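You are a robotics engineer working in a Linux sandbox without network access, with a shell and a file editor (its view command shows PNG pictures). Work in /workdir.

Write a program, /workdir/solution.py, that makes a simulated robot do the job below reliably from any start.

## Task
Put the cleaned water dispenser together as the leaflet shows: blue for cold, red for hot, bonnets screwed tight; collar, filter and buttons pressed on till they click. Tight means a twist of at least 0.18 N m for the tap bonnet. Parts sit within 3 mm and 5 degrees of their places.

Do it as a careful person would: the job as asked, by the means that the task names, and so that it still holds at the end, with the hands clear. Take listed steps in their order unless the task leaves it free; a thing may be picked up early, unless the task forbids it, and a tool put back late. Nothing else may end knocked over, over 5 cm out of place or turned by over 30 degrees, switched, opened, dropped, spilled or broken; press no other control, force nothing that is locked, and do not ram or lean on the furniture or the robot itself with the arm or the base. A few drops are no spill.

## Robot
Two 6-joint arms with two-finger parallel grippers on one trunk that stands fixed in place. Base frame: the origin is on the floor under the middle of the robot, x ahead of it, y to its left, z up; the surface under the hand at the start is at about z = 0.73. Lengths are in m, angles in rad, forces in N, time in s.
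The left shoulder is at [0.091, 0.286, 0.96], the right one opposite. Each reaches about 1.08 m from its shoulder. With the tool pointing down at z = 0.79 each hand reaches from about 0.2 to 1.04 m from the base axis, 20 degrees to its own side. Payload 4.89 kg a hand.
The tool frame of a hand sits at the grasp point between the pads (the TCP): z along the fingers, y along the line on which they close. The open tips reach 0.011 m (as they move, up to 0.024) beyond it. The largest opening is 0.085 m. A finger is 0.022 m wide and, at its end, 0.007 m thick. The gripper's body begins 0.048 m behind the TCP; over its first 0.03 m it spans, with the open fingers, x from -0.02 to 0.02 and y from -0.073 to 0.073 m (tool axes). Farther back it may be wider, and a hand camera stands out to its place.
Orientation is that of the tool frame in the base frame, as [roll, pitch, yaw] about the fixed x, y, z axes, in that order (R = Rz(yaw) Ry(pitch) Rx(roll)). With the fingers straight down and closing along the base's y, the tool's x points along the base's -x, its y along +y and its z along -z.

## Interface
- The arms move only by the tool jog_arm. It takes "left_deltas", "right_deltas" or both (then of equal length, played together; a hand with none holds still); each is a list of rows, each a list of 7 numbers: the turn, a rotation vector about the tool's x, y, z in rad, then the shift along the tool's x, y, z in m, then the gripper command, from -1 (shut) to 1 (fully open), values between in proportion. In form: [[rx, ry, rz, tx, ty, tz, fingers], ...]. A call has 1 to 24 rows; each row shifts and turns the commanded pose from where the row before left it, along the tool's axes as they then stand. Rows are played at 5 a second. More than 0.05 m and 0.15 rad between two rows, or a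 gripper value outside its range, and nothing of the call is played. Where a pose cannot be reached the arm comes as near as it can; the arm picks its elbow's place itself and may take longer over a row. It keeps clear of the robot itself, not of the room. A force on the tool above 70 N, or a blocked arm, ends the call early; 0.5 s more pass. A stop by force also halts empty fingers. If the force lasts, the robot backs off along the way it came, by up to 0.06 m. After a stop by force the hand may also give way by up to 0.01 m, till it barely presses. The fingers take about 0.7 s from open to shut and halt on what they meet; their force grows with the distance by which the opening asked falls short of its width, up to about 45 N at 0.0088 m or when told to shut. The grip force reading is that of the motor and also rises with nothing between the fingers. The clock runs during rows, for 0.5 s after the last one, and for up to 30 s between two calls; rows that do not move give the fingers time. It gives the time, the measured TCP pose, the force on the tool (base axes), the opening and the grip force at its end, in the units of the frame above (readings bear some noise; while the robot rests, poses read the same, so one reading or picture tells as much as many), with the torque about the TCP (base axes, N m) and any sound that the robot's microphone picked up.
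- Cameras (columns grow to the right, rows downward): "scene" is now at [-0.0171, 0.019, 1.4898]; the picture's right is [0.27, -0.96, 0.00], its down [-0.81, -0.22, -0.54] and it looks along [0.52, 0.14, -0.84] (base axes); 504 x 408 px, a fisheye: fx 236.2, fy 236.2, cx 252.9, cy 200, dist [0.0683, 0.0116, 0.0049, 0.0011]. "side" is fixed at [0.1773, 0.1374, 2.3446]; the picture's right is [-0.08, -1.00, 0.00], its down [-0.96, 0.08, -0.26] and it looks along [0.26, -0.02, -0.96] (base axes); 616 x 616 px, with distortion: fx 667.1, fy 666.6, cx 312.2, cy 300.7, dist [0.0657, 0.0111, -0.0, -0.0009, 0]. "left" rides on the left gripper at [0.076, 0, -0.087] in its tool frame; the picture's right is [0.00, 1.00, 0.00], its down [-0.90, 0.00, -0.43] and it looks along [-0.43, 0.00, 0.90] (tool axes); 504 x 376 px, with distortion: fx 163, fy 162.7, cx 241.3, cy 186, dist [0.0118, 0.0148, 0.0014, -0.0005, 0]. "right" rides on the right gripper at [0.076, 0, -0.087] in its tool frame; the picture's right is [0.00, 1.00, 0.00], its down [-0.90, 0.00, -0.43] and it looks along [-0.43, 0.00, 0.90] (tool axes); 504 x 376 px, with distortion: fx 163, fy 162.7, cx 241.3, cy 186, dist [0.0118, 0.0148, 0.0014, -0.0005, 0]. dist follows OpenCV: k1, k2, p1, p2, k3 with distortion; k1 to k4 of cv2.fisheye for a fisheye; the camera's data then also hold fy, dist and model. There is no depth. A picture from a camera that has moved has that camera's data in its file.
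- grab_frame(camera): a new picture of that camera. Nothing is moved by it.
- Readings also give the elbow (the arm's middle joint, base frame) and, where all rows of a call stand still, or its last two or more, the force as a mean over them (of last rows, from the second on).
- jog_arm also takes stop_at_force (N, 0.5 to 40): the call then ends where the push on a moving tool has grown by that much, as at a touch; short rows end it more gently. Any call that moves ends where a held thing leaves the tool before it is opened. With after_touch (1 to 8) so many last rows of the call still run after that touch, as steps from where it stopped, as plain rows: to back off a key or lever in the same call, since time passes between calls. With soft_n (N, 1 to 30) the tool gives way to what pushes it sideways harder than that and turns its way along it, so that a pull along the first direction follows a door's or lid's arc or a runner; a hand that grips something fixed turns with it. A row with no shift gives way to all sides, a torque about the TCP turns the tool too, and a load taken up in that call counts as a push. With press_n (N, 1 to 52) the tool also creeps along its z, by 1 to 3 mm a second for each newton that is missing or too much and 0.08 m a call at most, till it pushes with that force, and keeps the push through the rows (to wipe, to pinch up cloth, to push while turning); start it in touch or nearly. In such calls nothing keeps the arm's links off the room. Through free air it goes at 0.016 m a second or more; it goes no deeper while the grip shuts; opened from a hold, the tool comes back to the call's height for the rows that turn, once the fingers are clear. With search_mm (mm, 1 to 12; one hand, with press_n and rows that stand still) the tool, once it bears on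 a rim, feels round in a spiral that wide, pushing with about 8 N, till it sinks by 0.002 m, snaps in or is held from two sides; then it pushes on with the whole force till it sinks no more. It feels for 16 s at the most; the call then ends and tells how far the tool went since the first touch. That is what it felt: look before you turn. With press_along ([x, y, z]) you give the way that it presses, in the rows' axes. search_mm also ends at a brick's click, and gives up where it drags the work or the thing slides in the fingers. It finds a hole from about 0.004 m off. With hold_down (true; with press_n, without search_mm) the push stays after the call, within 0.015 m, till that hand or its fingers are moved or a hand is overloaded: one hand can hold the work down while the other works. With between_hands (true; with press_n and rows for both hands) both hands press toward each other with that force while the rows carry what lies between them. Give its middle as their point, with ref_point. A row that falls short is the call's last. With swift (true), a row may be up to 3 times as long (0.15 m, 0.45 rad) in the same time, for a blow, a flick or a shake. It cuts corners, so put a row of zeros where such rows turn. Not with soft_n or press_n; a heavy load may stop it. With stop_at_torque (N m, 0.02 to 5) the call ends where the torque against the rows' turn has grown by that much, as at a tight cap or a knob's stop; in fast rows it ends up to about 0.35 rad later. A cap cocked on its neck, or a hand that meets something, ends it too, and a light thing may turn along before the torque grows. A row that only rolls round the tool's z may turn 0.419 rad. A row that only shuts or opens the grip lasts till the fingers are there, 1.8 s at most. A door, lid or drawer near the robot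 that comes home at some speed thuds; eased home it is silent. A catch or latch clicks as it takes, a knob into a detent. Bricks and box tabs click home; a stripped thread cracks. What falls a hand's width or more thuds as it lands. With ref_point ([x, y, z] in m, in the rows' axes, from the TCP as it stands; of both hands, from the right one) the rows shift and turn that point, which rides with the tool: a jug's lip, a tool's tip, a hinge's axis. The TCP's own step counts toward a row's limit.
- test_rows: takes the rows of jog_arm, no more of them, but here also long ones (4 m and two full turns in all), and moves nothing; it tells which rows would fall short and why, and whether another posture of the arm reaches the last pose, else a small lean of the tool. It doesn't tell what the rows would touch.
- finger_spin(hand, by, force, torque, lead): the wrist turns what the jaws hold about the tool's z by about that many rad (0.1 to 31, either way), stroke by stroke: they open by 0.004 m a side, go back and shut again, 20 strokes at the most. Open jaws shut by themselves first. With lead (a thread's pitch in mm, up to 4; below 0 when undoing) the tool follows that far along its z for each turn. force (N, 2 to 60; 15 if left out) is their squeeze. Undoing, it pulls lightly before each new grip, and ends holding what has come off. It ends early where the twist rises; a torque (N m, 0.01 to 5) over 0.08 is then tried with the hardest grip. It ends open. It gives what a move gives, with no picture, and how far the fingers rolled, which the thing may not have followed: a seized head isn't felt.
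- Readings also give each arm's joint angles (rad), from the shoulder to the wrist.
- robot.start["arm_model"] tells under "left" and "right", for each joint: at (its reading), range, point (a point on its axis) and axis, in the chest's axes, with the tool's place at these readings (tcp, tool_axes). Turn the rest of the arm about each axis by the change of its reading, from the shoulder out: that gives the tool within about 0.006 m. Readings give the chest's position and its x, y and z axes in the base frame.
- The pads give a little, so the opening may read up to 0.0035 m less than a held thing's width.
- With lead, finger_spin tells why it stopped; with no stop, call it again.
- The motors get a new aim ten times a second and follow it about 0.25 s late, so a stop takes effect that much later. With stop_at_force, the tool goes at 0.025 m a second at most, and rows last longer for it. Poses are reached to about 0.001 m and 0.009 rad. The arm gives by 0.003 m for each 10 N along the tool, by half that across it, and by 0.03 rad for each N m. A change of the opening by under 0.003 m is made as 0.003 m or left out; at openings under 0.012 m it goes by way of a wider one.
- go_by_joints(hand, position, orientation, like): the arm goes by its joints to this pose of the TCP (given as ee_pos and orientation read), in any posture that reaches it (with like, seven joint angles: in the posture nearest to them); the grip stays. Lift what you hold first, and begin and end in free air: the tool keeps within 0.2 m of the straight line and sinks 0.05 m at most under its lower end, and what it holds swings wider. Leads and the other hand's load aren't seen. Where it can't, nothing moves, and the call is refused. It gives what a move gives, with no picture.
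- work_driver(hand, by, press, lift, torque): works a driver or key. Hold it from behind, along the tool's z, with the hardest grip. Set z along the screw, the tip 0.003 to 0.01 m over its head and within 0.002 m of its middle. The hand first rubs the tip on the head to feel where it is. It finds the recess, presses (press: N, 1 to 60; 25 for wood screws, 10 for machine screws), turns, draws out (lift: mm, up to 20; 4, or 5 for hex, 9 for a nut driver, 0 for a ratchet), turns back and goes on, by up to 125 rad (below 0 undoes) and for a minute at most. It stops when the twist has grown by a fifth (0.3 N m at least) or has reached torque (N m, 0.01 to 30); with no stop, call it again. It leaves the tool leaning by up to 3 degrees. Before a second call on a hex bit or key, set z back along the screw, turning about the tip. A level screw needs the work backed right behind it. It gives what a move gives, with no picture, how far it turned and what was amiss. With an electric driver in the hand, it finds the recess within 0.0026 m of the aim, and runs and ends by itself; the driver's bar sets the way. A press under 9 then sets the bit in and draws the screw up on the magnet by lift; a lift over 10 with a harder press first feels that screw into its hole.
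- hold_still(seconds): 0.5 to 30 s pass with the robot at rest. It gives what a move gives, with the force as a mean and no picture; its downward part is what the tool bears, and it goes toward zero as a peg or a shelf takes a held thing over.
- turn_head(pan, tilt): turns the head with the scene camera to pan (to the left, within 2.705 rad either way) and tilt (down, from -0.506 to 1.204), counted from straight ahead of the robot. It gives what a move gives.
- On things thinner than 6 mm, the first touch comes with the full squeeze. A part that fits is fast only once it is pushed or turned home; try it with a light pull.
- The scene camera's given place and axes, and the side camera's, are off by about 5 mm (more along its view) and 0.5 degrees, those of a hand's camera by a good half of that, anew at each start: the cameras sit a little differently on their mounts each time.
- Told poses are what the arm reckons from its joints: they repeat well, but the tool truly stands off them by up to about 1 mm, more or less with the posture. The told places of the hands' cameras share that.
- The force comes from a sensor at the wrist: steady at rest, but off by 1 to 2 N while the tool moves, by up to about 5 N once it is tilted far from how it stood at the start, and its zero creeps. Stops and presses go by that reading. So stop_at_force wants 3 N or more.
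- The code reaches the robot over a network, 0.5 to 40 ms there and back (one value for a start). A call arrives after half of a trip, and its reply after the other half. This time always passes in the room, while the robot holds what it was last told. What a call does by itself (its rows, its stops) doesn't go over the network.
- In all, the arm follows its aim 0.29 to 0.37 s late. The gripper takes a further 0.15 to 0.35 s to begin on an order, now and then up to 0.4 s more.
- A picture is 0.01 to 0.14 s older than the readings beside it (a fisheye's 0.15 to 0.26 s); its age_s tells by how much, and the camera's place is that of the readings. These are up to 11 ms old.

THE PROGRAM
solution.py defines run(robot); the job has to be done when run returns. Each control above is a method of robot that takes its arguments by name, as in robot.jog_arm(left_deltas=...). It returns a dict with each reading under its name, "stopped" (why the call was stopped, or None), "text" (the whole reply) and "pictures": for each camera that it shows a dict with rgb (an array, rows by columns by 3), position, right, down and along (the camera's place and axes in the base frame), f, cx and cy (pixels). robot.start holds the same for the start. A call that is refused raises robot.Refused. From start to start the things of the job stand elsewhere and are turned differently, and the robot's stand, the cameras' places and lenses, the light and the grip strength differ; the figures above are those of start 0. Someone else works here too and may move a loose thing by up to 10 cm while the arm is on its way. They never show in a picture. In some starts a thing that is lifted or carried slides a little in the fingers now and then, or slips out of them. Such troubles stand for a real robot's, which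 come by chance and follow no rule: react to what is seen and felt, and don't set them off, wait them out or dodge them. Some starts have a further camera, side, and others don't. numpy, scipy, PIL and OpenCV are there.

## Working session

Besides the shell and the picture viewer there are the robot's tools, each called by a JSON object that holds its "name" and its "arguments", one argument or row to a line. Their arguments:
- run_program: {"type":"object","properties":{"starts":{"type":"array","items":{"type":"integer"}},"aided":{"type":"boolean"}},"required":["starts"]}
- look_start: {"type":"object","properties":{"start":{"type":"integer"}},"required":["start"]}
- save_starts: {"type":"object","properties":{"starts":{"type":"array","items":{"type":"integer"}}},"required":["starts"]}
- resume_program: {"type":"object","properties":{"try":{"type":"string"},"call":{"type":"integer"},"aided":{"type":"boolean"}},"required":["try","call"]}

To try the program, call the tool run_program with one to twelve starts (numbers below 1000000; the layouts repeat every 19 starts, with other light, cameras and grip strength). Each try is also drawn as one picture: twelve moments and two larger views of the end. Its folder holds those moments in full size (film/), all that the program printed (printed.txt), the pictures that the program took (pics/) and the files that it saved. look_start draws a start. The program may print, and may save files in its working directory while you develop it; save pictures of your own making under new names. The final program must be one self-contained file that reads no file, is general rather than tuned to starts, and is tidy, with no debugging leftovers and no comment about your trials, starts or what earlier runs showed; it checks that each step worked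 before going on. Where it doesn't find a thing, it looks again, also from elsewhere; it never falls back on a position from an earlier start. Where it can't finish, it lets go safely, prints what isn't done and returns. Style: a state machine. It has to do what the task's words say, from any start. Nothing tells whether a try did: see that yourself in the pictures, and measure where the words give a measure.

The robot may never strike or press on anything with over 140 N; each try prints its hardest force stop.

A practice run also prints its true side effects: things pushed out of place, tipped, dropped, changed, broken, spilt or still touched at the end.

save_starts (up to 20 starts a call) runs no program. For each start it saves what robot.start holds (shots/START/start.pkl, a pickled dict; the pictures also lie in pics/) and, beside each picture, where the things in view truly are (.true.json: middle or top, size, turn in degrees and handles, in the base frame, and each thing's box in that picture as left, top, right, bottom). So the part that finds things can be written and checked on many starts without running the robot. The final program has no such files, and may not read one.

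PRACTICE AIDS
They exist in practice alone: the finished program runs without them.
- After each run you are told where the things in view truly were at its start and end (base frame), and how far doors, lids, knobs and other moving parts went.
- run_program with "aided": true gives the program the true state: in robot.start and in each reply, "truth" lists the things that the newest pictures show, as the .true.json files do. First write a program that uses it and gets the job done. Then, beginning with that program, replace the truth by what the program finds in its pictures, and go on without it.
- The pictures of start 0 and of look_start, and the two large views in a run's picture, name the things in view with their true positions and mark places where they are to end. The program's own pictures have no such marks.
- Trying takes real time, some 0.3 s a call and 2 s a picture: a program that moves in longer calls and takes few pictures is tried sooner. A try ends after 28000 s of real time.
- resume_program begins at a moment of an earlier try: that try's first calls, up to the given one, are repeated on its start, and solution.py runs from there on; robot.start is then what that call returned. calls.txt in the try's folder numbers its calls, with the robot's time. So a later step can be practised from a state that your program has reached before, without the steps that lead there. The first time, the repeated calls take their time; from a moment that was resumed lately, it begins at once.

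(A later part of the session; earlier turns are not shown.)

```bash
cd /workdir; sed -n 1,270p src/g_job.py
```

```text
# ------------------------------------------------------------------------------------------------
# The job
# ------------------------------------------------------------------------------------------------

PARKING = {"left": np.array([0.40, 0.40, 1.22, 0, 0]), "right": np.array([0.40, -0.40, 1.22, 0, 0])}
TABLE = 0.73
LEAD = 0.0015 / (2 * PI)
TIGHT = 0.33
MOST_TROUBLES = 8
MOST_CARRIES = 16
MOST_STROKES = 80
TRIMS = (0.0, 0.005, 0.01, 0.015)
# Where a part is tried on its seat in turn: along the pads and across them.
TRIES = 0.001 * np.array([(0, 0), (2.5, 0), (-2.5, 0), (0, 2), (0, -2), (4.5, 0), (-4.5, 0)])
# How far beyond its seat a pan or a grille is pushed in turn till it sits.
NUDGES = (0.0015, 0.004, 0.006)


def survey_poses(side, attempt):
    """Poses from which a hand's camera sees its half of the table; other ones for each attempt."""
    out = 1 if side == "left" else -1
    near, far, inner, outer = ((.36, .85, .13, .40), (.40, .82, .18, .34), (.43, .78, .11, .37))[attempt % 3]
    tour = ((near, outer, 0, -.15), (far - .25, outer, 0, 0), (far, outer, -2.6, 0),
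            (far - .05, inner, -2.6, 0), (far - .25, inner, 0, 0), (near, inner, 0, -.15))
    return [np.array([x, out * y, TABLE + 0.39, out * yaw, lean]) for x, y, yaw, lean in tour]


class Assembly:
    """The state machine. A state is a method that does its work and returns the next state.

    survey -> calibrate -> search -> choose -> approach -> inspect -> grasp -> carry -> align -> insert
           -> rest, press or screw -> check -> advance -> choose ... -> finish
    The pan goes align -> lodge -> check. Pan and grille go check -> nudge -> check till they sit.
    A part that must change hands, or be stood up, goes carry -> set_down -> choose.
    Any trouble leads to recover, and from there to survey, or at last to give_up.
    """

    def __init__(self, robot):
        self.link = Link(robot)
        self.hands = {side: Hand(self.link, side) for side in PARKING}
        self.world = World(TABLE, Clutter(TABLE))
        self.planner = Planner(self.world, {side: hand.model for side, hand in self.hands.items()}, PARKING)
        self.sight = Sight(self.world)
        self.hand, self.views, self.calibrated = self.hands["left"], [], False
        self.part = self.plan = self.route = self.held = self.retreat = None
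        self.troubles = self.carries = self.nudged = self.turned = self.quiet = 0
        self.bound_for_seat = False

    def run(self):
        state = self.survey
        while state:
            try:
                DEBUG("state", state.__name__, job=self)
                state = state()
            except Trouble as trouble:
                print(f"{self.step.label}: {trouble}")
                self.held = None if isinstance(trouble, Slip) else self.held
                self.troubles += 1
                state = self.recover if self.troubles <= MOST_TROUBLES else self.give_up

    @property
    def step(self):
        return STEPS[min(len(self.world.fitted), len(STEPS) - 1)]

    @property
    def carried(self):
        """The held part, where it is now."""
        return Part(self.part.kind, self.part.colour, self.hand.frame @ self.held)

    # Getting about and looking

    def way(self, hand, goal):
        load = part_spheres(self.part.kind, self.held) if self.held and hand is self.hand else None
        self.planner.resting = {side: other.pose for side, other in self.hands.items()}
        way = self.planner.route(hand.side, hand.pose, goal, hand.width, load, self.part if load is not None else None)
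        self.planner.resting = dict(PARKING)
        DEBUG("no route", hand.side, hand.pose, goal, job=self) if not way else None
        return way if way and hand.can_follow(way) else None

    def go(self, hand, goal):
        """Takes the hand to the goal if there is a free way, and tells whether there was."""
        way = self.way(hand, goal)
        if way:
            self.retreat = None
            hand.move(way)
        return bool(way)

    def travel(self, hand, goal):
        if not self.go(hand, goal):
            raise Trouble(f"no free way for the {hand.side} hand")

    def take_turn(self, side):
        """Parks the other hand, so that this one has room."""
        for hand in self.hands.values():
            if hand.side != side and span(hand.pose, PARKING[hand.side]) > 0.02:
                self.hand = hand
                self.travel(hand, PARKING[hand.side])
        self.hand = self.hands.get(side, self.hand)

    def look(self):
        hand = self.hand
        return View(hand.picture(), hand.frame, hand.width, self.sight.mounts[hand.side])

    def look_from(self, viewpoints):
        """A list with the view from the first of the viewpoints that can be reached."""
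        for side, pose in viewpoints[:5]:
            self.take_turn(side)
            if self.go(self.hand, pose):
                return [self.look()]
        return []

    # States that find out how things stand

    def survey(self):
        world, sight = self.world, self.sight
        self.views = [view for side in sorted(self.hands, key=lambda side: side != self.hand.side)
                      for pose in survey_poses(side, self.troubles) for view in self.look_from([(side, pose)])]
        if not (self.calibrated and sight.follow_dispenser(self.views)):
            sight.find_dispenser(self.views)
            if not (sight.follow_dispenser if self.calibrated else sight.calibrate)(self.views):
                raise Trouble("the dispenser is not in sight")
        sight.find_clutter(self.views)
        return self.search if self.calibrated else self.calibrate

    def calibrate(self):
        """Each camera looks at the dispenser from three sides, which tells how it sits on its hand."""
        marks = self.world.dispenser.outer([(TAP_X, y, TAP_TOP + .005) for y in (COLD_Y, HOT_Y)]
                                           + [(x, y, BODY.z1 + .005) for x in (-.07, .09) for y in (-.09, .09)])
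        for side in sorted(self.hands, key=lambda side: side != self.hand.side):
            for yaw in (-2.0, 0.0, 2.0):
                self.views += self.look_from(self.planner.viewpoints(marks, [side], yaw + np.array([-0.4, 0, 0.4])))
        self.calibrated = self.sight.calibrate(self.views)
        if not self.calibrated:
            raise Trouble("the pictures of the dispenser do not agree")
        return self.search

    def search(self):
        """Looks into what the dispenser has hidden, and finds the parts; if one is missing, it looks all round it."""
        world, sight = self.world, self.sight
        for _ in range(3):
            hidden = sight.unseen(self.views)
            if len(hidden) >= 4:
                self.views += self.look_from(self.planner.viewpoints(hidden, self.hands))
        world.loose = []
        sight.find_parts(self.views)
        if world.missing():
            strip = np.mgrid[.12:.21:.04, -.12:.13:.06, .01:.02].reshape(3, -1).T
            for quarter in range(4):
                points = world.dispenser.outer(strip @ turn_z(quarter * PI / 2))
                self.views += self.look_from(self.planner.viewpoints(points, self.hands))
            sight.find_parts(self.views)
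        sight.find_clutter(self.views)
        return self.choose

    # States that take a part and carry it

    def choose(self):
        step = self.step
        parts = [part for part in self.world.loose if part.kind is step.kind and part.colour == step.colour]
        if self.bound_for_seat and (step.kind, step.colour) in self.world.missing():
            return self.resume
        if not parts:
            raise Trouble("the part is not in sight")
        self.bound_for_seat = False
        self.carries += 1
        if self.carries > MOST_CARRIES:
            return self.give_up
        ways = (functools.partial(self.planner.carries, step, leeway=1.5 + 2 * self.carries), self.planner.clearings)
        for carries, self.world.clutter.trim in itertools.product(ways, TRIMS):
            for self.plan, self.part in itertools.islice(carries(parts), 20):
                plan, hover = self.plan, raised(self.plan.pick, HOVER)
                load = part_spheres(self.part.kind, tool_frame(plan.pick).inverse() @ self.part.frame)
                self.route = self.planner.route(plan.side, hover, self.destination(), plan.grasp.width, load, self.part)
                if self.route:
                    self.take_turn(plan.side)
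                    if self.hand.width > taking_width(plan.grasp) + 0.01:
                        self.hand.open(taking_width(plan.grasp))
                    if self.go(self.hand, hover):
                        return self.inspect
        raise Trouble("no way to take the part")

    def destination(self):
        return raised(self.plan.place, ARRIVAL + (0 if self.plan.spot else standoff(self.step)))

    def inspect(self):
        """Looks at the part from above: it must still be where, and the way up, that the plan has it."""
        part, pick = self.part, self.plan.pick
        self.hand.open(taking_width(self.plan.grasp))
        planned, view = part.frame, self.look()
        if not self.sight.follow(view, part, doubt=True):
            raise Trouble("the part is no longer where it was")
        if any(self.sight.gone(view, other) for other in self.world.loose):
            raise Trouble("another part has been moved")
        self.sight.find_foot(view, part)
        moved = part.frame @ planned.inverse()
        if moved.tilt > 0.1 or span(pick, following(pick, moved)) > 0.015:
            return self.choose
        self.plan = self.plan._replace(pick=following(pick, moved))
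        return self.grasp

    def grasp(self):
        """Looks at the part again from close by, shuts the fingers on it and lifts it."""
        hand, part, pick = self.hand, self.part, self.plan.pick
        self.retreat = hand.pose
        hand.move([raised(pick, 0.02)], 0.012)
        hand.settle(raised(pick, 0.008))
        planned = part.frame
        if not self.sight.follow(self.look(), part) or length(part.frame.origin - planned.origin) > 0.008:
            raise Trouble("the part is no longer where it was")
        pick = following(pick, part.frame @ planned.inverse())
        if hand.feel(pick[:3] - hand.pose[:3]):
            raise Trouble("the fingers met something")
        hand.shut()
        self.check_grip()
        self.held = hand.frame.inverse() @ part.frame
        self.held.origin[1] = (tool_frame(pick).inverse() @ part.frame).origin[1]
        DEBUG("held", job=self)
        hand.rise(HOVER)
        return self.carry

    def check_grip(self):
        if abs(self.hand.width - self.plan.grasp.width) > 0.002:
            raise (Slip if self.hand.width < 0.001 else Trouble)(f"the fingers are {self.hand.width * 1000:.1f} mm apart")

    def carry(self):
        self.retreat, self.bound_for_seat = None, not self.plan.spot
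        self.quiet, self.nudged, self.turned = len(self.link.sounds), 0, 0.0
        if self.hand.can_follow(self.route):
            self.hand.move(self.route)
        else:
            self.travel(self.hand, self.destination())
        return self.set_down if self.plan.spot else self.align

    def set_down(self):
        hand, part, spot = self.hand, self.part, self.plan.spot
        hand.feel((spot.origin[2] - 0.003 - self.carried.frame.origin[2]) * UP)
        part.frame = part.kind.resting(*self.carried.middle[:2], self.world.table,
                                       self.carried.frame.yaw if part.kind.oblong else spot.yaw, spot.tilt)
        hand.open(leaving_width(self.plan.grasp) + 0.006)
        self.held = None
        if spot.tilt:
            hand.play(hand.shift(-0.04 * hand.frame.axes[:, 2]))
        hand.rise(HOVER)
        return self.choose

    # States that fit the part

    def let_go(self, height):
        self.hand.open(leaving_width(self.plan.grasp))
        self.held, self.part.frame = None, self.world.seat(self.step)
        self.hand.rise(height)

    def align(self):
        step, hand = self.step, self.hand
        self.retreat = hand.pose
        if not (step.kind.oblong or self.sight.follow_dispenser([self.look()], self.carried)):
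            raise Trouble("the dispenser is no longer where it was")
        place = self.world.release(step)
        pose = self.plan.place.copy()
        pose[3] += wrap(2 * (place.yaw - (tool_frame(pose) @ self.held).yaw)) / 2 * step.kind.oblong
        pose[:3] = place.origin + standoff(step) * UP - tool_axes(pose) @ self.held.origin
        hand.settle(pose)
        self.check_grip()
        DEBUG("aligned", job=self)
        return self.lodge if step.kind is PAN else self.insert

    def height_left(self):
        return self.carried.frame.origin[2] - self.world.release(self.step).origin[2]
```

```bash
cd /workdir; sed -n 270,520p src/g_job.py
```

```text
        return self.carried.frame.origin[2] - self.world.release(self.step).origin[2]

    def lower(self):
        """Lowers the held part till it meets something, and tells whether it is down."""
        beyond = 0.0 if self.step.kind in (SPRING, GRILLE) else 0.002
        self.hand.feel(-(self.height_left() + beyond) * UP, stride=0.002)
        DEBUG("down", round(self.height_left() * 1e3, 1), self.hand.reading("force"))
        return self.height_left() < 0.002

    def feel_round(self):
        """Searches for the way down from each rim that the part meets, and tells whether it gets down.

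        The baffle is not pressed on the tank's rim, which would tip it in the fingers.
        """
        for _ in range(3):
            height = self.height_left()
            if self.step.kind is BAFFLE and height > 0.025:
                break
            self.hand.press(8, search_mm=3)
            DEBUG("search", self.link.reply["stopped"])
            if self.lower():
                return True
            if self.height_left() > height - 0.002:
                break
        return False

    def insert(self):
        """Lowers the part onto its seat; where it does not get down, it tries again a little aside."""
        hand, above = self.hand, self.hand.pose
        for aside in TRIES:
            if aside.any():
                DEBUG("aside", aside * 1e3)
                hand.rise(above[2] - hand.pose[2])
                hand.settle(above + np.r_[turn_z(above[3]) @ (*aside, 0), 0, 0])
            down = self.lower() or self.feel_round()
            self.check_grip()
            if down and self.step.kind is BAFFLE and self.sight.seated(self.look(), self.step) is False:
                raise Trouble("it hangs askew in the tank")
            if down:
                return getattr(self, self.step.fastening)
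        raise Trouble(f"it stops {self.height_left() * 1000:.0f} mm too high")

    def rest(self):
        self.let_go(0.02 if self.step.kind.oblong else standoff(self.step))
        return self.nudge if self.step.kind is GRILLE else self.check

    def press(self):
        hand, step = self.hand, self.step
        self.let_go(0.0)
        if not self.snapped():
            touch = pressing_pose(self.world.release(step).origin + step.kind.height * UP, *hand.pose[3:])
            hand.rise(touch[2] + 0.012 - hand.pose[2])
            hand.shut()
            hand.settle(raised(touch, 0.005), 0.0006)
            hand.feel(-0.009 * UP, stride=0.002)
            for force in (15, 25, 35, 44, 52):
                hand.press(force)
                if self.snapped():
                    DEBUG("snap at", force)
                    break
            else:
                raise Trouble("it does not click")
        hand.rise(0.03)
        return self.check

    def snapped(self):
        return any("snap" in sound or "click" in sound for sound in self.link.sounds[self.quiet:])

    def screw(self):
        """Turns the bonnet down stroke by stroke, and goes on in small steps once it resists."""
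        hand, grasp = self.hand, self.plan.grasp
        axis, start = self.carried.frame.origin, hand.pose[3]
        self.held, self.part.frame = None, self.world.seat(self.step)
        stroke = self.planner.stroke_room(hand.side, self.step, start, grasp, self.part, LEAST_GAP / 2)[0] * YAWS[1]
        turned, resists, idle, first_push = 0.0, False, self.twist(axis), hand.reading("force")
        for _ in range(min(MOST_STROKES, int(10 * PI / stroke)) if stroke else 0):
            angles = np.linspace(0, stroke, int(stroke / (0.07 if resists else 0.1)) + 2)[1:]
            poses = raised(holding_poses(axis, start - angles, grasp), -LEAD * (turned + angles))
            rows = hand.rows([tool_frame(pose) for pose in poses])
            if resists:
                for row in rows:
                    hand.play([row] + hand.still(1))
                    if self.twist(axis) - idle > TIGHT:
                        break
                resists = self.twist(axis) - idle > 0.1
            elif turned < PI:
                resists = hand.press(4, rows + hand.still(1), stop_at_torque=0.15)
            else:
                resists = hand.play(rows + hand.still(1), stop_at_torque=0.15)
            twist, push, end = self.twist(axis), hand.reading("force"), hand.pose[3]
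            turned, self.turned = turned + start - end, self.turned + start - end
            hand.open(leaving_width(grasp))
            idle = self.twist(axis)
            if twist - idle > 0.8 * TIGHT:
                DEBUG("tight", round(twist - idle, 2), "after", round(turned, 1), "stroke", round(stroke, 1))
                if self.turned < 4 * PI:
                    raise Trouble("the bonnet jams before it is down")
                hand.rise(0.04)
                return self.check
            DEBUG("stroke", np.r_[(first_push - hand.reading("force"))[:2], (push - hand.reading("force"))[:2]], round(twist - idle, 2))
            axis[:2] += 0.00008 * ((first_push + push) / 2 - hand.reading("force"))[:2]
            hand.move(list(raised(holding_poses(axis, np.linspace(end, start, 6), grasp), -LEAD * turned)))
            hand.shut()
            first_push = hand.reading("force")
        raise Trouble("the bonnet does not get tight")

    def twist(self, axis):
        """The torque on the tool about the upright line through `axis`."""
        hand = self.hand
        return (hand.reading("wrist_torque") + np.cross(hand.frame.origin - axis, hand.reading("force")))[2]

    def lodge(self):
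        """The pan has a millimetre of room between its rails, so its near end dips in first and feels for the rail."""
        hand, step, place = self.hand, self.step, self.world.release(self.step)
        outward = place.axes[:, 1] * np.sign(place.inner(hand.frame.origin)[1])
        end = hand.frame.inner(self.carried.frame.origin + 0.075 * outward + 0.006 * UP)
        hand.move([leaned(hand.pose, PAN_DIP, hand.frame.outer(end)) - np.r_[0.007 * outward, 0, 0]], 0.004)
        hand.feel((self.world.table + step.meet - hand.frame.outer(end)[2]) * UP, stride=0.002)
        DEBUG("dipped", self.world.dispenser.inner(hand.frame.outer(end)) * 1e3, hand.reading("force"))
        if not hand.feel(0.02 * outward, stride=0.001):
            raise Trouble("it does not find the rail")
        DEBUG("rail", self.world.dispenser.inner(hand.frame.outer(end)) * 1e3, hand.reading("force"))
        hand.move([leaned(hand.pose, -PAN_DIP, hand.frame.outer(end)) - np.r_[0.0007 * outward, 0, 0]], 0.003)
        hand.feel((0.001 - self.height_left()) * UP, force=8, stride=0.002)
        DEBUG("down", round(self.height_left() * 1e3, 1), self.world.dispenser.inner(hand.frame.outer(end)) * 1e3, hand.reading("force"))
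        if self.height_left() > 0.007:
            raise Trouble("it does not go down between the rails")
        hand.feel(-(step.short[0] + 0.002) * place.axes[:, 0], stride=0.001)
        DEBUG("slid", self.world.dispenser.inner(self.carried.frame.origin) * 1e3, hand.reading("force"))
        self.let_go(0.03)
        return self.check

    def push(self, way, beyond):
        """Pushes pan or grille toward its seat with shut fingers, just above the rim behind which it has to drop."""
        step, seat, plate = self.step, self.world.seat(self.step), self.step.kind.solids[0]
        outward, travel = seat.axes @ way, np.dot(way, step.short) + 0.008 + beyond
        edge, breadth = np.array([plate.dx, plate.dy])[::1 if way[0] else -1] + plate.radius
        contact = seat.outer(step.short[0] * np.array([1, 0, 0]) + (edge + 0.008) * np.array(way) + (step.meet + 0.003 - step.seat[2]) * UP)
        for side, pose in self.planner.nudges(contact, outward, travel, 0.3 * breadth, self.part)[:4]:
            self.take_turn(side)
            self.hand.shut()
            if self.go(self.hand, raised(pose, 0.02)):
                self.retreat = self.hand.pose
                self.hand.move([pose], 0.006)
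                met = self.hand.feel(-travel * outward, stride=0.001)
                DEBUG("nudged", way, beyond, side, met, np.degrees(pose[3:]))
                self.hand.move([pose, self.retreat], 0.01)
                return

    def nudge(self):
        """Pushes from both ends, so that the part drops in at the back, and then from the front."""
        beyond = NUDGES[self.nudged]
        self.nudged += 1
        for way in ((0, 1, 0), (0, -1, 0), (1, 0, 0)):
            self.push(way, beyond + 0.0035 * way[0])
        return self.check

    def check(self):
        """Looks whether the part sits on its seat, from elsewhere if need be."""
        step, seat = self.step, self.world.seat(self.step)
        DEBUG("done", job=self)
        if step.kind in (BAFFLE, COLLAR, FILTER, VALVE, SPRING) and self.sight.seated(self.look(), step):
            return self.advance
        facing = seat.axes @ ((0.5, 0, 0.87) if step.kind.oblong else UP)
        viewpoints = self.planner.viewpoints(seat.outer(step.kind.solids[0 if step.kind.oblong else -1].corners[32:]),
                                             self.hands, facing=facing)
        for first in (0, 3):
            for view in self.look_from(viewpoints[first:]):
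                self.sight.follow_dispenser([view])
                if self.sight.seated(view, step, slack=0.0025 * (self.nudged > 0)):
                    return self.advance
        if step.kind.oblong and self.nudged < len(NUDGES):
            return self.nudge
        raise Trouble("it is not seen on its seat")

    def advance(self):
        self.world.loose.remove(self.part)
        self.world.fitted.append(self.step)
        self.troubles, self.carries, self.bound_for_seat = 0, 0, False
        return self.choose if len(self.world.fitted) < len(STEPS) else self.finish

    def finish(self):
        self.take_turn(None)
        print("The dispenser is put together.")

    # States after trouble

    def recover(self):
        """Gets clear, puts back on the table what is still in the hand, and looks at everything afresh."""
        hand = self.hand
        if not self.held and hand.fingers == -1 and hand.width > 0.001:
            hand.open(min(hand.width + 0.012, FULL_OPENING))
        retreat, self.retreat = self.retreat, None
        if retreat is not None:
            hand.feel((retreat[2] - hand.pose[2]) / 2 * UP, force=8)
            hand.move([retreat], 0.01)
        if self.held:
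            tilt = round(np.degrees(self.part.frame.tilt))
            for self.plan in self.planner.moves(self.part, [self.plan[:4]], tilt):
                if self.go(hand, self.destination()):
                    self.set_down()
                    break
        if self.held or not self.go(hand, PARKING[hand.side]):
            hand.feel(-0.01 * hand.frame.axes[:, 2], force=8)
            raise Trouble(f"the {hand.side} hand is hemmed in")
        self.take_turn(hand.side)
        for hand in self.hands.values():
            hand.open(FULL_OPENING)
        return self.survey

    def resume(self):
        """The part was on its way to its seat and is not on the table, so the step goes on at the seat."""
        step, plan = self.step, self.plan
        self.part = Part(step.kind, step.colour, self.world.release(step))
        self.world.loose.append(self.part)
        if step.fastening == "rest":
            return self.check
        self.take_turn(plan.side)
        self.hand.open(leaving_width(plan.grasp))
        place = holding_poses(self.part.frame.origin, plan.place[3] - plan.grasp.yaw, plan.grasp)
        self.travel(self.hand, raised(place, standoff(step)))
        self.retreat = self.hand.pose
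        if self.hand.feel(-standoff(step) * UP):
            raise Trouble("the fingers met something")
        self.hand.shut()
        self.check_grip()
        self.held = self.hand.frame.inverse() @ self.part.frame
        return getattr(self, step.fastening)

    def give_up(self):
        """Lowers what is held till it rests on something, lets go, and parks the hands if they can get away."""
        try:
            if self.held:
                self.hand.feel((self.world.table - self.carried.frame.origin[2]) * UP)
                self.let_go(0.0)
            self.take_turn(None)
        except Trouble as trouble:
            print(trouble)
        print("Not done:", ", ".join(step.label for step in STEPS[len(self.world.fitted):]))


def run(robot):
    Assembly(robot).run()
```

```bash
cd /workdir; cat src/d_plan.py
```

```text
# ------------------------------------------------------------------------------------------------
# Planning
# ------------------------------------------------------------------------------------------------

# How the hand holds a part: the width between the pads and, in the part's frame, the hand's lean and yaw
# and the place of the fingertips.
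Grasp = namedtuple("Grasp", "width lean yaw tip")
# One carry: the hand takes the part at `pick` and sets it down at `place`, on the seat or on `spot`.
Carry = namedtuple("Carry", "cost side grasp pick place spot", defaults=[None])

LEAST_GAP = 0.003
HOVER = 0.04
ARRIVAL = 0.02
YAWS = np.arange(36) * PI / 18
LEANS = np.radians([0, -10, 10, -20, 20, -30, 30, -40, 40, -45, 45])
STEEP_LEANS = np.radians([45, 50, 55, 60, 65, -35, -40, -45])
PAN_DIP = np.radians(5)
TRUNK = Solid(0, .82, 0, .17, .58, x=.02)


def taking_width(grasp):
    return grasp.width + 0.014


def leaving_width(grasp):
    return max(grasp.width + 0.008, 0.014)


def lean_cost(lean):
    """Upright is best; with the camera turned downward, it judges distances on the table poorly."""
    return 2.5 * abs(lean) + 2.0 * max(-lean, 0)


def upright_grasp(width, tips, lean, yaw=0.0, x=0.0, y=0.0):
    """The grasp of a standing part at x, y, with the lowest edge of the fingertips at the height `tips`."""
    past = 0.014 * lean * np.cos(lean)
    return Grasp(width, lean, yaw, (x - past * np.cos(yaw), y - past * np.sin(yaw), tips + PAD_HALF_WIDTH * abs(np.sin(lean))))


def holding_poses(foot, yaws, grasp, tilt=0.0):
    """Poses in which the pads hold a part whose foot is at `foot`, one for each of the part's yaws."""
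    yaws = np.asarray(yaws, float)
    poses = np.stack(np.broadcast_arrays(0.0, 0.0, 0.0, yaws + grasp.yaw, grasp.lean + tilt * np.cos(grasp.yaw)), -1)
    x, y, z = turn((0, tilt, 0)) @ grasp.tip
    aside = (x + 1j * y) * np.exp(1j * yaws)
    tips = foot + np.stack([aside.real, aside.imag, z + 0 * yaws], -1)
    poses[..., :3] = tips - tool_axes(poses)[..., 2] * tip_depth(grasp.width)
    return poses


def pressing_pose(top, yaw, lean):
    """The pose in which the lowest edge of the shut fingertips rests on this point."""
    pose = np.array([0, 0, 0, yaw, lean])
    edge = -PAD_HALF_WIDTH * np.sign(lean) if abs(lean) > 0.05 else 0.0
    pose[:3] = top - tool_axes(pose) @ (edge, 0, tip_depth(0.0))
    return pose


def part_yaws(kind, frame):
    """The yaws that a part in this frame may as well be said to have."""
    return frame.yaw + (YAWS[:1] if np.sin(frame.tilt) > 0.1 else YAWS[::18] if kind.oblong else YAWS)


def moving_grasps(kind):
    """Grasps from above, by the part's middle."""
    yaws = (PI / 2,) if kind is PAN else YAWS[:18:3] if kind is GRILLE else (0.0,)
    return [upright_grasp(kind.width, kind.tips, lean, yaw) for lean in LEANS for yaw in yaws]


def spare_grasps(kind, tilt, final):
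    """Grasps for when something stands in the way: the pan toward one end, a lying cylinder by both its ends."""
    if kind is PAN:
        return [upright_grasp(kind.width, kind.tips, lean, PI / 2, 0.0, y) for lean in LEANS for y in (-.045, -.025, .025, .045)]
    grasps = [upright_grasp(kind.height, 0.002, lean, yaw, 0.0, y) for lean in LEANS[:7] for yaw in (-PI / 2, PI / 2)
              for y in np.linspace(-1, 1, 5) * (kind.radius + 0.003) if tilt == final == 90]
    return [grasp._replace(tip=(kind.radius - grasp.tip[2], grasp.tip[1], kind.height / 2)) for grasp in grasps]


def fitting_grasps(kind):
    """Pan and grille go under the taps, so they are held near one end: the pan by its front wall."""
    if not kind.oblong:
        return moving_grasps(kind)
    width, tips, x, ys = (.0025, .013, .0277, (.035, .045)) if kind is PAN else (.05, .002, 0.0, (.045, .055))
    return [upright_grasp(width, tips, lean, end * np.sign(lean) * PI / 2, x, end * y)
            for lean in STEEP_LEANS for end in (-1, 1) for y in ys]


@functools.lru_cache(maxsize=None)
def turning_grasps(kind, tilt, final):
    """Grasps by which a round part that rests at one tilt can be set down at another (both in degrees)."""
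    tips = np.mgrid[-.016:.0161:.001, 0:1, -.016:.075:.001].reshape(3, -1).T
    finger = np.mgrid[-PAD_HALF_WIDTH:PAD_HALF_WIDTH:5j, 0:1, 0:.06:11j].reshape(3, -1).T
    rests = [kind.resting(0, 0, 0, 0, np.radians(angle)) for angle in (tilt, final)]
    grasps = []
    for slant in np.radians(np.arange(-60 - final, 61 - tilt, 5 if tilt > final + 60 else 15)):
        axes = turn((0, slant, 0))
        points = tips[:, None] + finger @ axes.T
        room = np.min([rest.outer(points)[..., 2].min(1) for rest in rests], axis=0)
        for solid in (solid for solid in kind.solids if solid.radius < 0.02):
            core = (np.outer(np.arange(solid.z0 + .001, solid.z1 - .001, .0005), UP) - tips[:, None]) @ axes
            held = 0.0005 * np.sum((np.abs(core[..., 0]) < .01) & (np.abs(core[..., 2] - .016) < .015), 1)
            able = (room > 0.0015) & (held > 0.003)
            for wider in (other for other in kind.solids if other.radius > solid.radius):
                able &= wider.distance(points.reshape(-1, 3)).reshape(len(tips), -1).min(1) > 0.002
            if able.any():
                best = np.argmax(able * (np.minimum(held, .014) + np.minimum(room, .004) - 0.05 * np.abs(core[..., 0].mean(1))))
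                grasps += [Grasp(2 * solid.radius, slant * np.cos(yaw), yaw, tuple(tips[best])) for yaw in (0.0, PI)]
    return grasps


def span(a, b):
    """A measure of the way between poses: about how far the parts of the hand travel."""
    step = np.asarray(b) - a
    return length(step[..., :3]) + 0.1 * np.abs(step[..., 3]) + 0.25 * np.abs(step[..., 4])


def fine_line(a, b, spacing=0.008):
    return chain(a, b, int(span(a, b) / spacing) + 2)


class Planner:
    """Chooses grasps and ways for one arm at a time, the other standing where `resting` says."""

    def __init__(self, world, arms, resting):
        self.world, self.arms, self.resting = world, arms, dict(resting)
        self.random = np.random.default_rng(0)

    def spheres(self, side, poses, hand):
        arm = self.arms[side]
        joints = arm.solve(poses)
        links, link_radii = arm.link_spheres(joints)
        centres = np.einsum("nij,mj->nmi", tool_axes(poses), hand[:, :3]) + poses[:, None, :3]
        return joints, np.concatenate([links, centres], 1), np.r_[link_radii, hand[:, 3]]

    def examine(self, side, poses, opening, load=None, without=None):
        """For each pose the least free space round the arm (negative if out of reach), and a cost."""
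        poses = np.reshape(poses, (-1, 5))
        free, cost = np.full(len(poses), -1.0), np.full(len(poses), np.inf)
        hand = hand_spheres(round(opening, 3))
        hand = hand if load is None else np.vstack([load, hand])
        able = np.flatnonzero(self.arms[side].solve(poses)["ease"] > 0)
        for batch in np.array_split(able, len(able) // 400 + 1) if len(able) else ():
            joints, centres, radii = self.spheres(side, poses[batch], hand)
            slack = np.r_[np.zeros(len(radii) - len(hand)), hand[:, 4]]
            gaps = self.world.gaps(centres.reshape(-1, 3), np.tile(radii, len(batch)), without)
            gaps = gaps.reshape(len(batch), -1) + slack
            gaps[:, :-len(hand)] -= 0.005
            free[batch] = np.minimum(gaps.min(1), self.robot_gap(side, centres, radii, len(hand)))
            weights = np.where(slack > 0.002, 0.02, radii / 0.02)
            cost[batch] = np.exp(-np.maximum(gaps, 0) / 0.006) @ weights + 1.5 * np.exp(-joints["ease"] / 0.15)
        return free, np.where(free >= LEAST_GAP, cost, np.inf)

    def robot_gap(self, side, centres, radii, hand_size):
        """Free space between an arm and the trunk, its own upper arm and the other arm."""
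        def between(points, sizes, others, other_sizes):
            return (length(points[:, :, None] - others[:, None]) - sizes[:, None] - other_sizes).min((1, 2))

        other = "left" if side == "right" else "right"
        bulky = np.vstack([hand_spheres(FULL_OPENING)[-11:], (0, 0, -.035, .075, 0)])
        _, parked, parked_radii = self.spheres(other, self.resting[other][None], bulky)
        big = np.flatnonzero(radii > 0.02)
        tool = big[big >= len(radii) - hand_size]
        trunk = TRUNK.distance(centres[:, big].reshape(-1, 3)).reshape(len(centres), -1) - radii[big]
        return np.min([trunk.min(1), between(centres[:, big[::2]], radii[big[::2]], parked, parked_radii) - 0.03,
                       between(centres[:, tool], radii[tool], centres[:, :9:2], radii[:9:2]) - 0.03], axis=0)

    def descent_cost(self, side, poses, height, opening, without=None):
        """The cost of coming straight down by `height` onto each of the poses."""
        _, cost = self.examine(side, poses, opening, without=without)
        for lift in np.linspace(0, height, int(height / 0.015) + 2)[:0:-1]:
            able = np.isfinite(cost)
            cost[able] = np.maximum(cost[able], self.examine(side, raised(poses[able], lift), opening, None, without)[1])
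        return cost

    def table_option(self, side, part, frame, grasp):
        """Cost and pose of the best way to hold the part where it stands on the table in this frame."""
        poses = holding_poses(frame.origin, part_yaws(part.kind, frame), grasp, frame.tilt)
        cost = self.descent_cost(side, poses, HOVER, taking_width(grasp), part)
        cost += 0.1 * (1 - np.cos(poses[:, 3]))
        return cost.min(), self.arms[side].unwound(poses[cost.argmin()])

    def seat_option(self, side, step, part, grasp):
        """Cost and pose of the best way to hold the part on its seat, the camera facing the front panel."""
        frame = self.world.release(step)
        poses = holding_poses(frame.origin, part_yaws(step.kind, frame), grasp)
        cost = self.descent_cost(side, poses, standoff(step) + ARRIVAL, leaving_width(grasp), part)
        if step.kind is BONNET:
            room = self.stroke_room(side, step, poses[0, 3] - grasp.yaw, grasp, part, LEAST_GAP)
            cost += np.where(room >= 2, 10 / np.maximum(room, 1), np.inf)
        if step.kind is PAN:
            dipped = poses + (0, 0, 0.012, 0, PAN_DIP * np.sign(grasp.lean))
            cost = np.maximum(cost, self.examine(side, dipped, grasp.width, without=part)[1])
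        cost += 0.0 if step.kind.oblong else 0.4 * (1 + np.cos(poses[:, 3] - self.world.dispenser.yaw))
        return cost.min(), self.arms[side].unwound(poses[cost.argmin()])

    def stroke_room(self, side, step, yaw, grasp, part, gap):
        """From each of the YAWS, counted from `yaw`, by how many of them the hand can turn a bonnet clockwise."""
        poses = holding_poses(self.world.seat(step).origin, yaw + YAWS, grasp)
        able = self.examine(side, poses, leaving_width(grasp), without=part)[0] >= gap
        able &= self.arms[side].solve(poses)["ease"] > 10 * gap
        return np.cumprod([np.roll(able, k) for k in range(13)], axis=0)[1:].sum(0)

    def carries(self, step, parts, leeway):
        """Ways to fit one of the parts, best first.

        Where it costs over `leeway` more to take a part as it must be held on its seat, it is first set down elsewhere.
        """
        fits = sorted(((cost + lean_cost(grasp.lean) * (not step.kind.oblong), side, grasp, pose)
                       for side in self.arms for grasp in fitting_grasps(step.kind)
                       for cost, pose in [self.seat_option(side, step, parts[0], grasp)] if cost < 1e3),
                      key=lambda fit: fit[0])
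        direct = sorted(((Carry(cost + more, side, grasp, pick, place), part)
                         for cost, side, grasp, place in fits for part in parts if part.frame.tilt < 0.1
                         for more, pick in [self.table_option(side, part, part.frame, grasp)] if more < np.inf),
                        key=lambda option: option[0].cost)[:8]
        indirect = ((carry, part) for part in parts for carry in self.handovers(part, fits[:1] + fits[1:12:5]))
        if direct and direct[0][0].cost < fits[0][0] + leeway:
            return itertools.chain(direct, indirect)
        return itertools.chain(itertools.islice(indirect, 12), direct)

    def clearings(self, parts):
        """Ways to move other parts that stand close to one of these, the closest first."""
        def gap(other):
            points = np.vstack([part.middle for part in parts])
            return min(solid.distance(other.frame.inner(points)).min() for solid in other.kind.solids)

        for other in sorted(self.world.loose, key=gap):
            if other not in parts and gap(other) < 0.1:
                yield from ((carry, other) for carry in self.moves(other, self.takes(other, other.frame, 0), 0))

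    def free_spots(self, part):
        """Places on the table with room for the part, the roomiest first."""
        xy = np.mgrid[0.3:0.95:0.05, -0.55:0.56:0.05].reshape(2, -1).T
        points = np.c_[xy, np.full(len(xy), self.world.table + 0.1)]
        room = np.min([self.world.gaps(points + height * UP, np.zeros(len(xy)), part, 0.3)
                       for height in (0.0, 0.1)], axis=0)
        for kind, frame in self.world.bodies(part):
            room = np.minimum(room, length(xy - frame.origin[:2]) - kind.radius + 0.03)
        room = np.minimum(room, self.world.clutter.inland(xy) + 0.02) - part.kind.radius
        fit = (room > 0.02) & (self.world.dispenser.inner(points)[:, :2] ** 2 @ (1, 1) > (0.2 + part.kind.radius) ** 2)
        order = np.argsort(0.1 * length(xy - self.world.dispenser.origin[:2]) - room)
        return xy[order[fit[order]]]

    def takes(self, part, frame, final):
        """Ways to take the part where it rests in this frame, so that it can be set down at the `final` tilt."""
        kind, tilt = part.kind, round(np.degrees(frame.tilt))
        for grasps in (turning_grasps(kind, tilt, final) if tilt else moving_grasps(kind), spare_grasps(kind, tilt, final)):
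            takes = [(cost + lean_cost(pose[4]), side, grasp, pose) for side in self.arms for grasp in grasps
                     for cost, pose in [self.table_option(side, part, frame, grasp)] if cost < np.inf]
            if takes:
                break
        return sorted(takes, key=lambda take: take[0])

    def moves(self, part, takes, final, onward=lambda frame: 0.0):
        """Carries that leave the part on a free spot at the `final` tilt, in a frame whose `onward` cost is low."""
        kind, found = part.kind, []
        for spot in self.free_spots(part)[:60] if takes else ():
            frames = [kind.resting(*spot, self.world.table, yaw, np.radians(final))
                      for yaw in (YAWS[::3] if final else YAWS[:18:3] if kind.oblong else YAWS[:1])]
            for later, frame in sorted(zip(map(onward, frames), frames), key=lambda pair: pair[0])[:4]:
                options = (Carry(cost + more + later, side, grasp, pick, place, frame) for cost, side, grasp, pick in takes[:8]
                           for more, place in [self.table_option(side, part, frame, grasp)] if more < np.inf)
                found += itertools.islice(options, 3 * (later < np.inf))
            if len({id(carry.spot) for carry in found}) >= 12:
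                break
        return sorted(found, key=lambda carry: carry.cost)[:4]

    def handovers(self, part, fits):
        """Carries to a spot from which one of the `fits` can take the part, or from which it can be stood up."""
        def standing(frame):
            return min([take[0] for take in self.takes(part, frame, 0)], default=np.inf)

        takes = self.takes(part, part.frame, 0)
        for _, side, grasp, _ in fits:
            yield from self.moves(part, takes, 0, lambda frame: self.table_option(side, part, frame, grasp)[0])
        if part.frame.tilt > 0.1:
            final = min(round(np.degrees(part.frame.tilt)), 80 if part.kind is BAFFLE else 97 if part.kind is VALVE else 90)
            yield from self.moves(part, self.takes(part, part.frame, final), final, standing)

    def viewpoints(self, targets, sides, yaws=YAWS[::3], facing=UP):
        """Sides and poses, best first, from which a camera sees the targets from near by, and from `facing`."""
        targets = targets[::len(targets) // 16 + 1]
        eyes = targets.mean(0) + np.mgrid[-.3:.31:.06, -.3:.31:.06, .14:.45:.06].reshape(3, -1).T
        rays = targets - eyes[:, None]
        sighted = self.world.in_line_of_sight(np.repeat(eyes, len(targets), 0), np.tile(targets, (len(eyes), 1)))
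        worth = sighted.reshape(len(eyes), -1) * np.maximum(-rays @ facing / length(rays), 0) ** 2 / (length(rays) + 0.2)
        options = []
        for yaw, lean in itertools.product(yaws, (-0.4, 0.0, 0.4, 0.8)):
            axes = tool_axes((0, 0, 0, yaw, lean))
            x, y, z = np.moveaxis(rays @ axes, -1, 0)
            gain = np.sum(worth * ((np.abs(x) < 0.45 * z) & (np.abs(y) < 0.8 * z)) * z / length(rays), 1) * (1 - 0.15 * abs(lean))
            poses = np.c_[eyes - axes @ CAMERA, np.tile((yaw, lean), (len(eyes), 1))]
            for side in sides:
                able = np.flatnonzero((gain > 0) & (self.arms[side].solve(poses)["ease"] > 0.1))
                able = able[np.argsort(-gain[able])[:30]]
                able = able[self.examine(side, poses[able], FULL_OPENING)[0] > 0.03]
                options += [(gain[i], side, self.arms[side].unwound(poses[i])) for i in able[:1]]
        return [(side, pose) for _, side, pose in sorted(options, key=lambda option: -option[0])]

    def nudges(self, contact, outward, travel, leeway, without):
        """Side and first pose, best first, for shut fingers to push inward at `contact`, or within `leeway` of it."""
        tips = np.mgrid[-PAD_HALF_WIDTH:PAD_HALF_WIDTH:23j, -.007:.007:2j, -.012:0:13j].reshape(3, -1).T + tip_depth(0.0) * UP
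        options = []
        for side, arm in self.arms.items():
            poses = np.vstack([holding_poses(contact, YAWS, upright_grasp(0, 0, lean)) for lean in (-0.4, 0.4, *STEEP_LEANS)])
            points = np.einsum("nij,mj->nmi", tool_axes(poses), tips) + poses[:, None, :3] - contact
            foremost = np.where(points[..., 2] < 0.004, points @ outward, 1.0).argmin(1)
            poses[:, :3] -= points[np.arange(len(poses)), foremost] * (1, 1, 0)
            for aside in np.linspace(-leeway, leeway, 5):
                moved = poses + np.r_[aside * np.cross(UP, outward), 0, 0]
                cost = self.descent_cost(side, moved, 0.02, 0.0, without) + 60 * abs(aside)
                cost += self.examine(side, moved - np.r_[travel * outward, 0, 0], 0.0, without=without)[1]
                options += [(cost[i], side, arm.unwound(moved[i])) for i in np.argsort(cost)[:2] if cost[i] < np.inf]
        return [(side, pose) for _, side, pose in sorted(options, key=lambda option: option[0])]

    def route(self, side, start, goal, opening, load=None, without=None):
        """Waypoints from start to goal that touch nothing: up, across and down if that can be done."""
        start, goal = self.arms[side].unwound([start, goal])
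        ends = self.examine(side, [start, goal], opening, load, without)[0] - 0.001
        if ends[1] < 0:
            return None

        def clear(a, b, margin):
            line = fine_line(a, b)
            needed = np.minimum(margin, np.minimum(ends[0] + 0.2 * span(start, line), ends[1] + 0.2 * span(goal, line)))
            return all(np.all(self.examine(side, line[part], opening, load, without)[0] >= needed[part])
                       for part in (slice(2, None, 6), slice(None)))

        if span(start, goal) < 0.05 and clear(start, goal, 0.008):
            return [goal]
        lowest = max(start[2], goal[2], self.world.table + 0.14)
        for margin in (0.025, 0.012):
            for height in lowest + np.arange(0, 0.3, 0.03):
                way = [start, raised(start, height - start[2]), raised(goal, height - goal[2]), goal]
                if all(clear(way[k], way[k + 1], margin) for k in (1, 0, 2)):
                    return way[1:]
        for margin in (0.015, 0.008):
            way = self.explore(start, goal, functools.partial(clear, margin=margin))
            if way:
                return way[1:]
        return None

    def explore(self, start, goal, clear):
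        """Grows a tree of straight moves from each end till they meet, and shortens the way."""
        low = np.minimum(start, goal) - (0.2, 0.2, 0.0, 0.4, 0.0)
        high = np.maximum(start, goal) + (0.2, 0.2, 0.3, 0.4, 0.0)
        trees = [[start]], [[goal]]
        for count in range(500):
            grown, other = trees if count % 2 else trees[::-1]
            aim = self.random.uniform(low, high)
            branch = min(grown, key=lambda way: span(way[-1], aim))
            tip = branch[-1] + (aim - branch[-1]) * min(1.0, self.random.uniform(0.03, 0.15) / span(branch[-1], aim))
            if not clear(branch[-1], tip):
                continue
            grown.append(branch + [tip])
            meeting = min(other, key=lambda way: span(way[-1], tip))
            if clear(tip, meeting[-1]):
                way = grown[-1] + meeting[::-1]
                way, short = (way if grown is trees[0] else way[::-1]), [start]
                while len(way) > 1:
                    way = way[next(k for k in range(len(way) - 1, 0, -1) if k == 1 or clear(way[0], way[k])):]
                    short.append(way[0])
                return short
        return None
```

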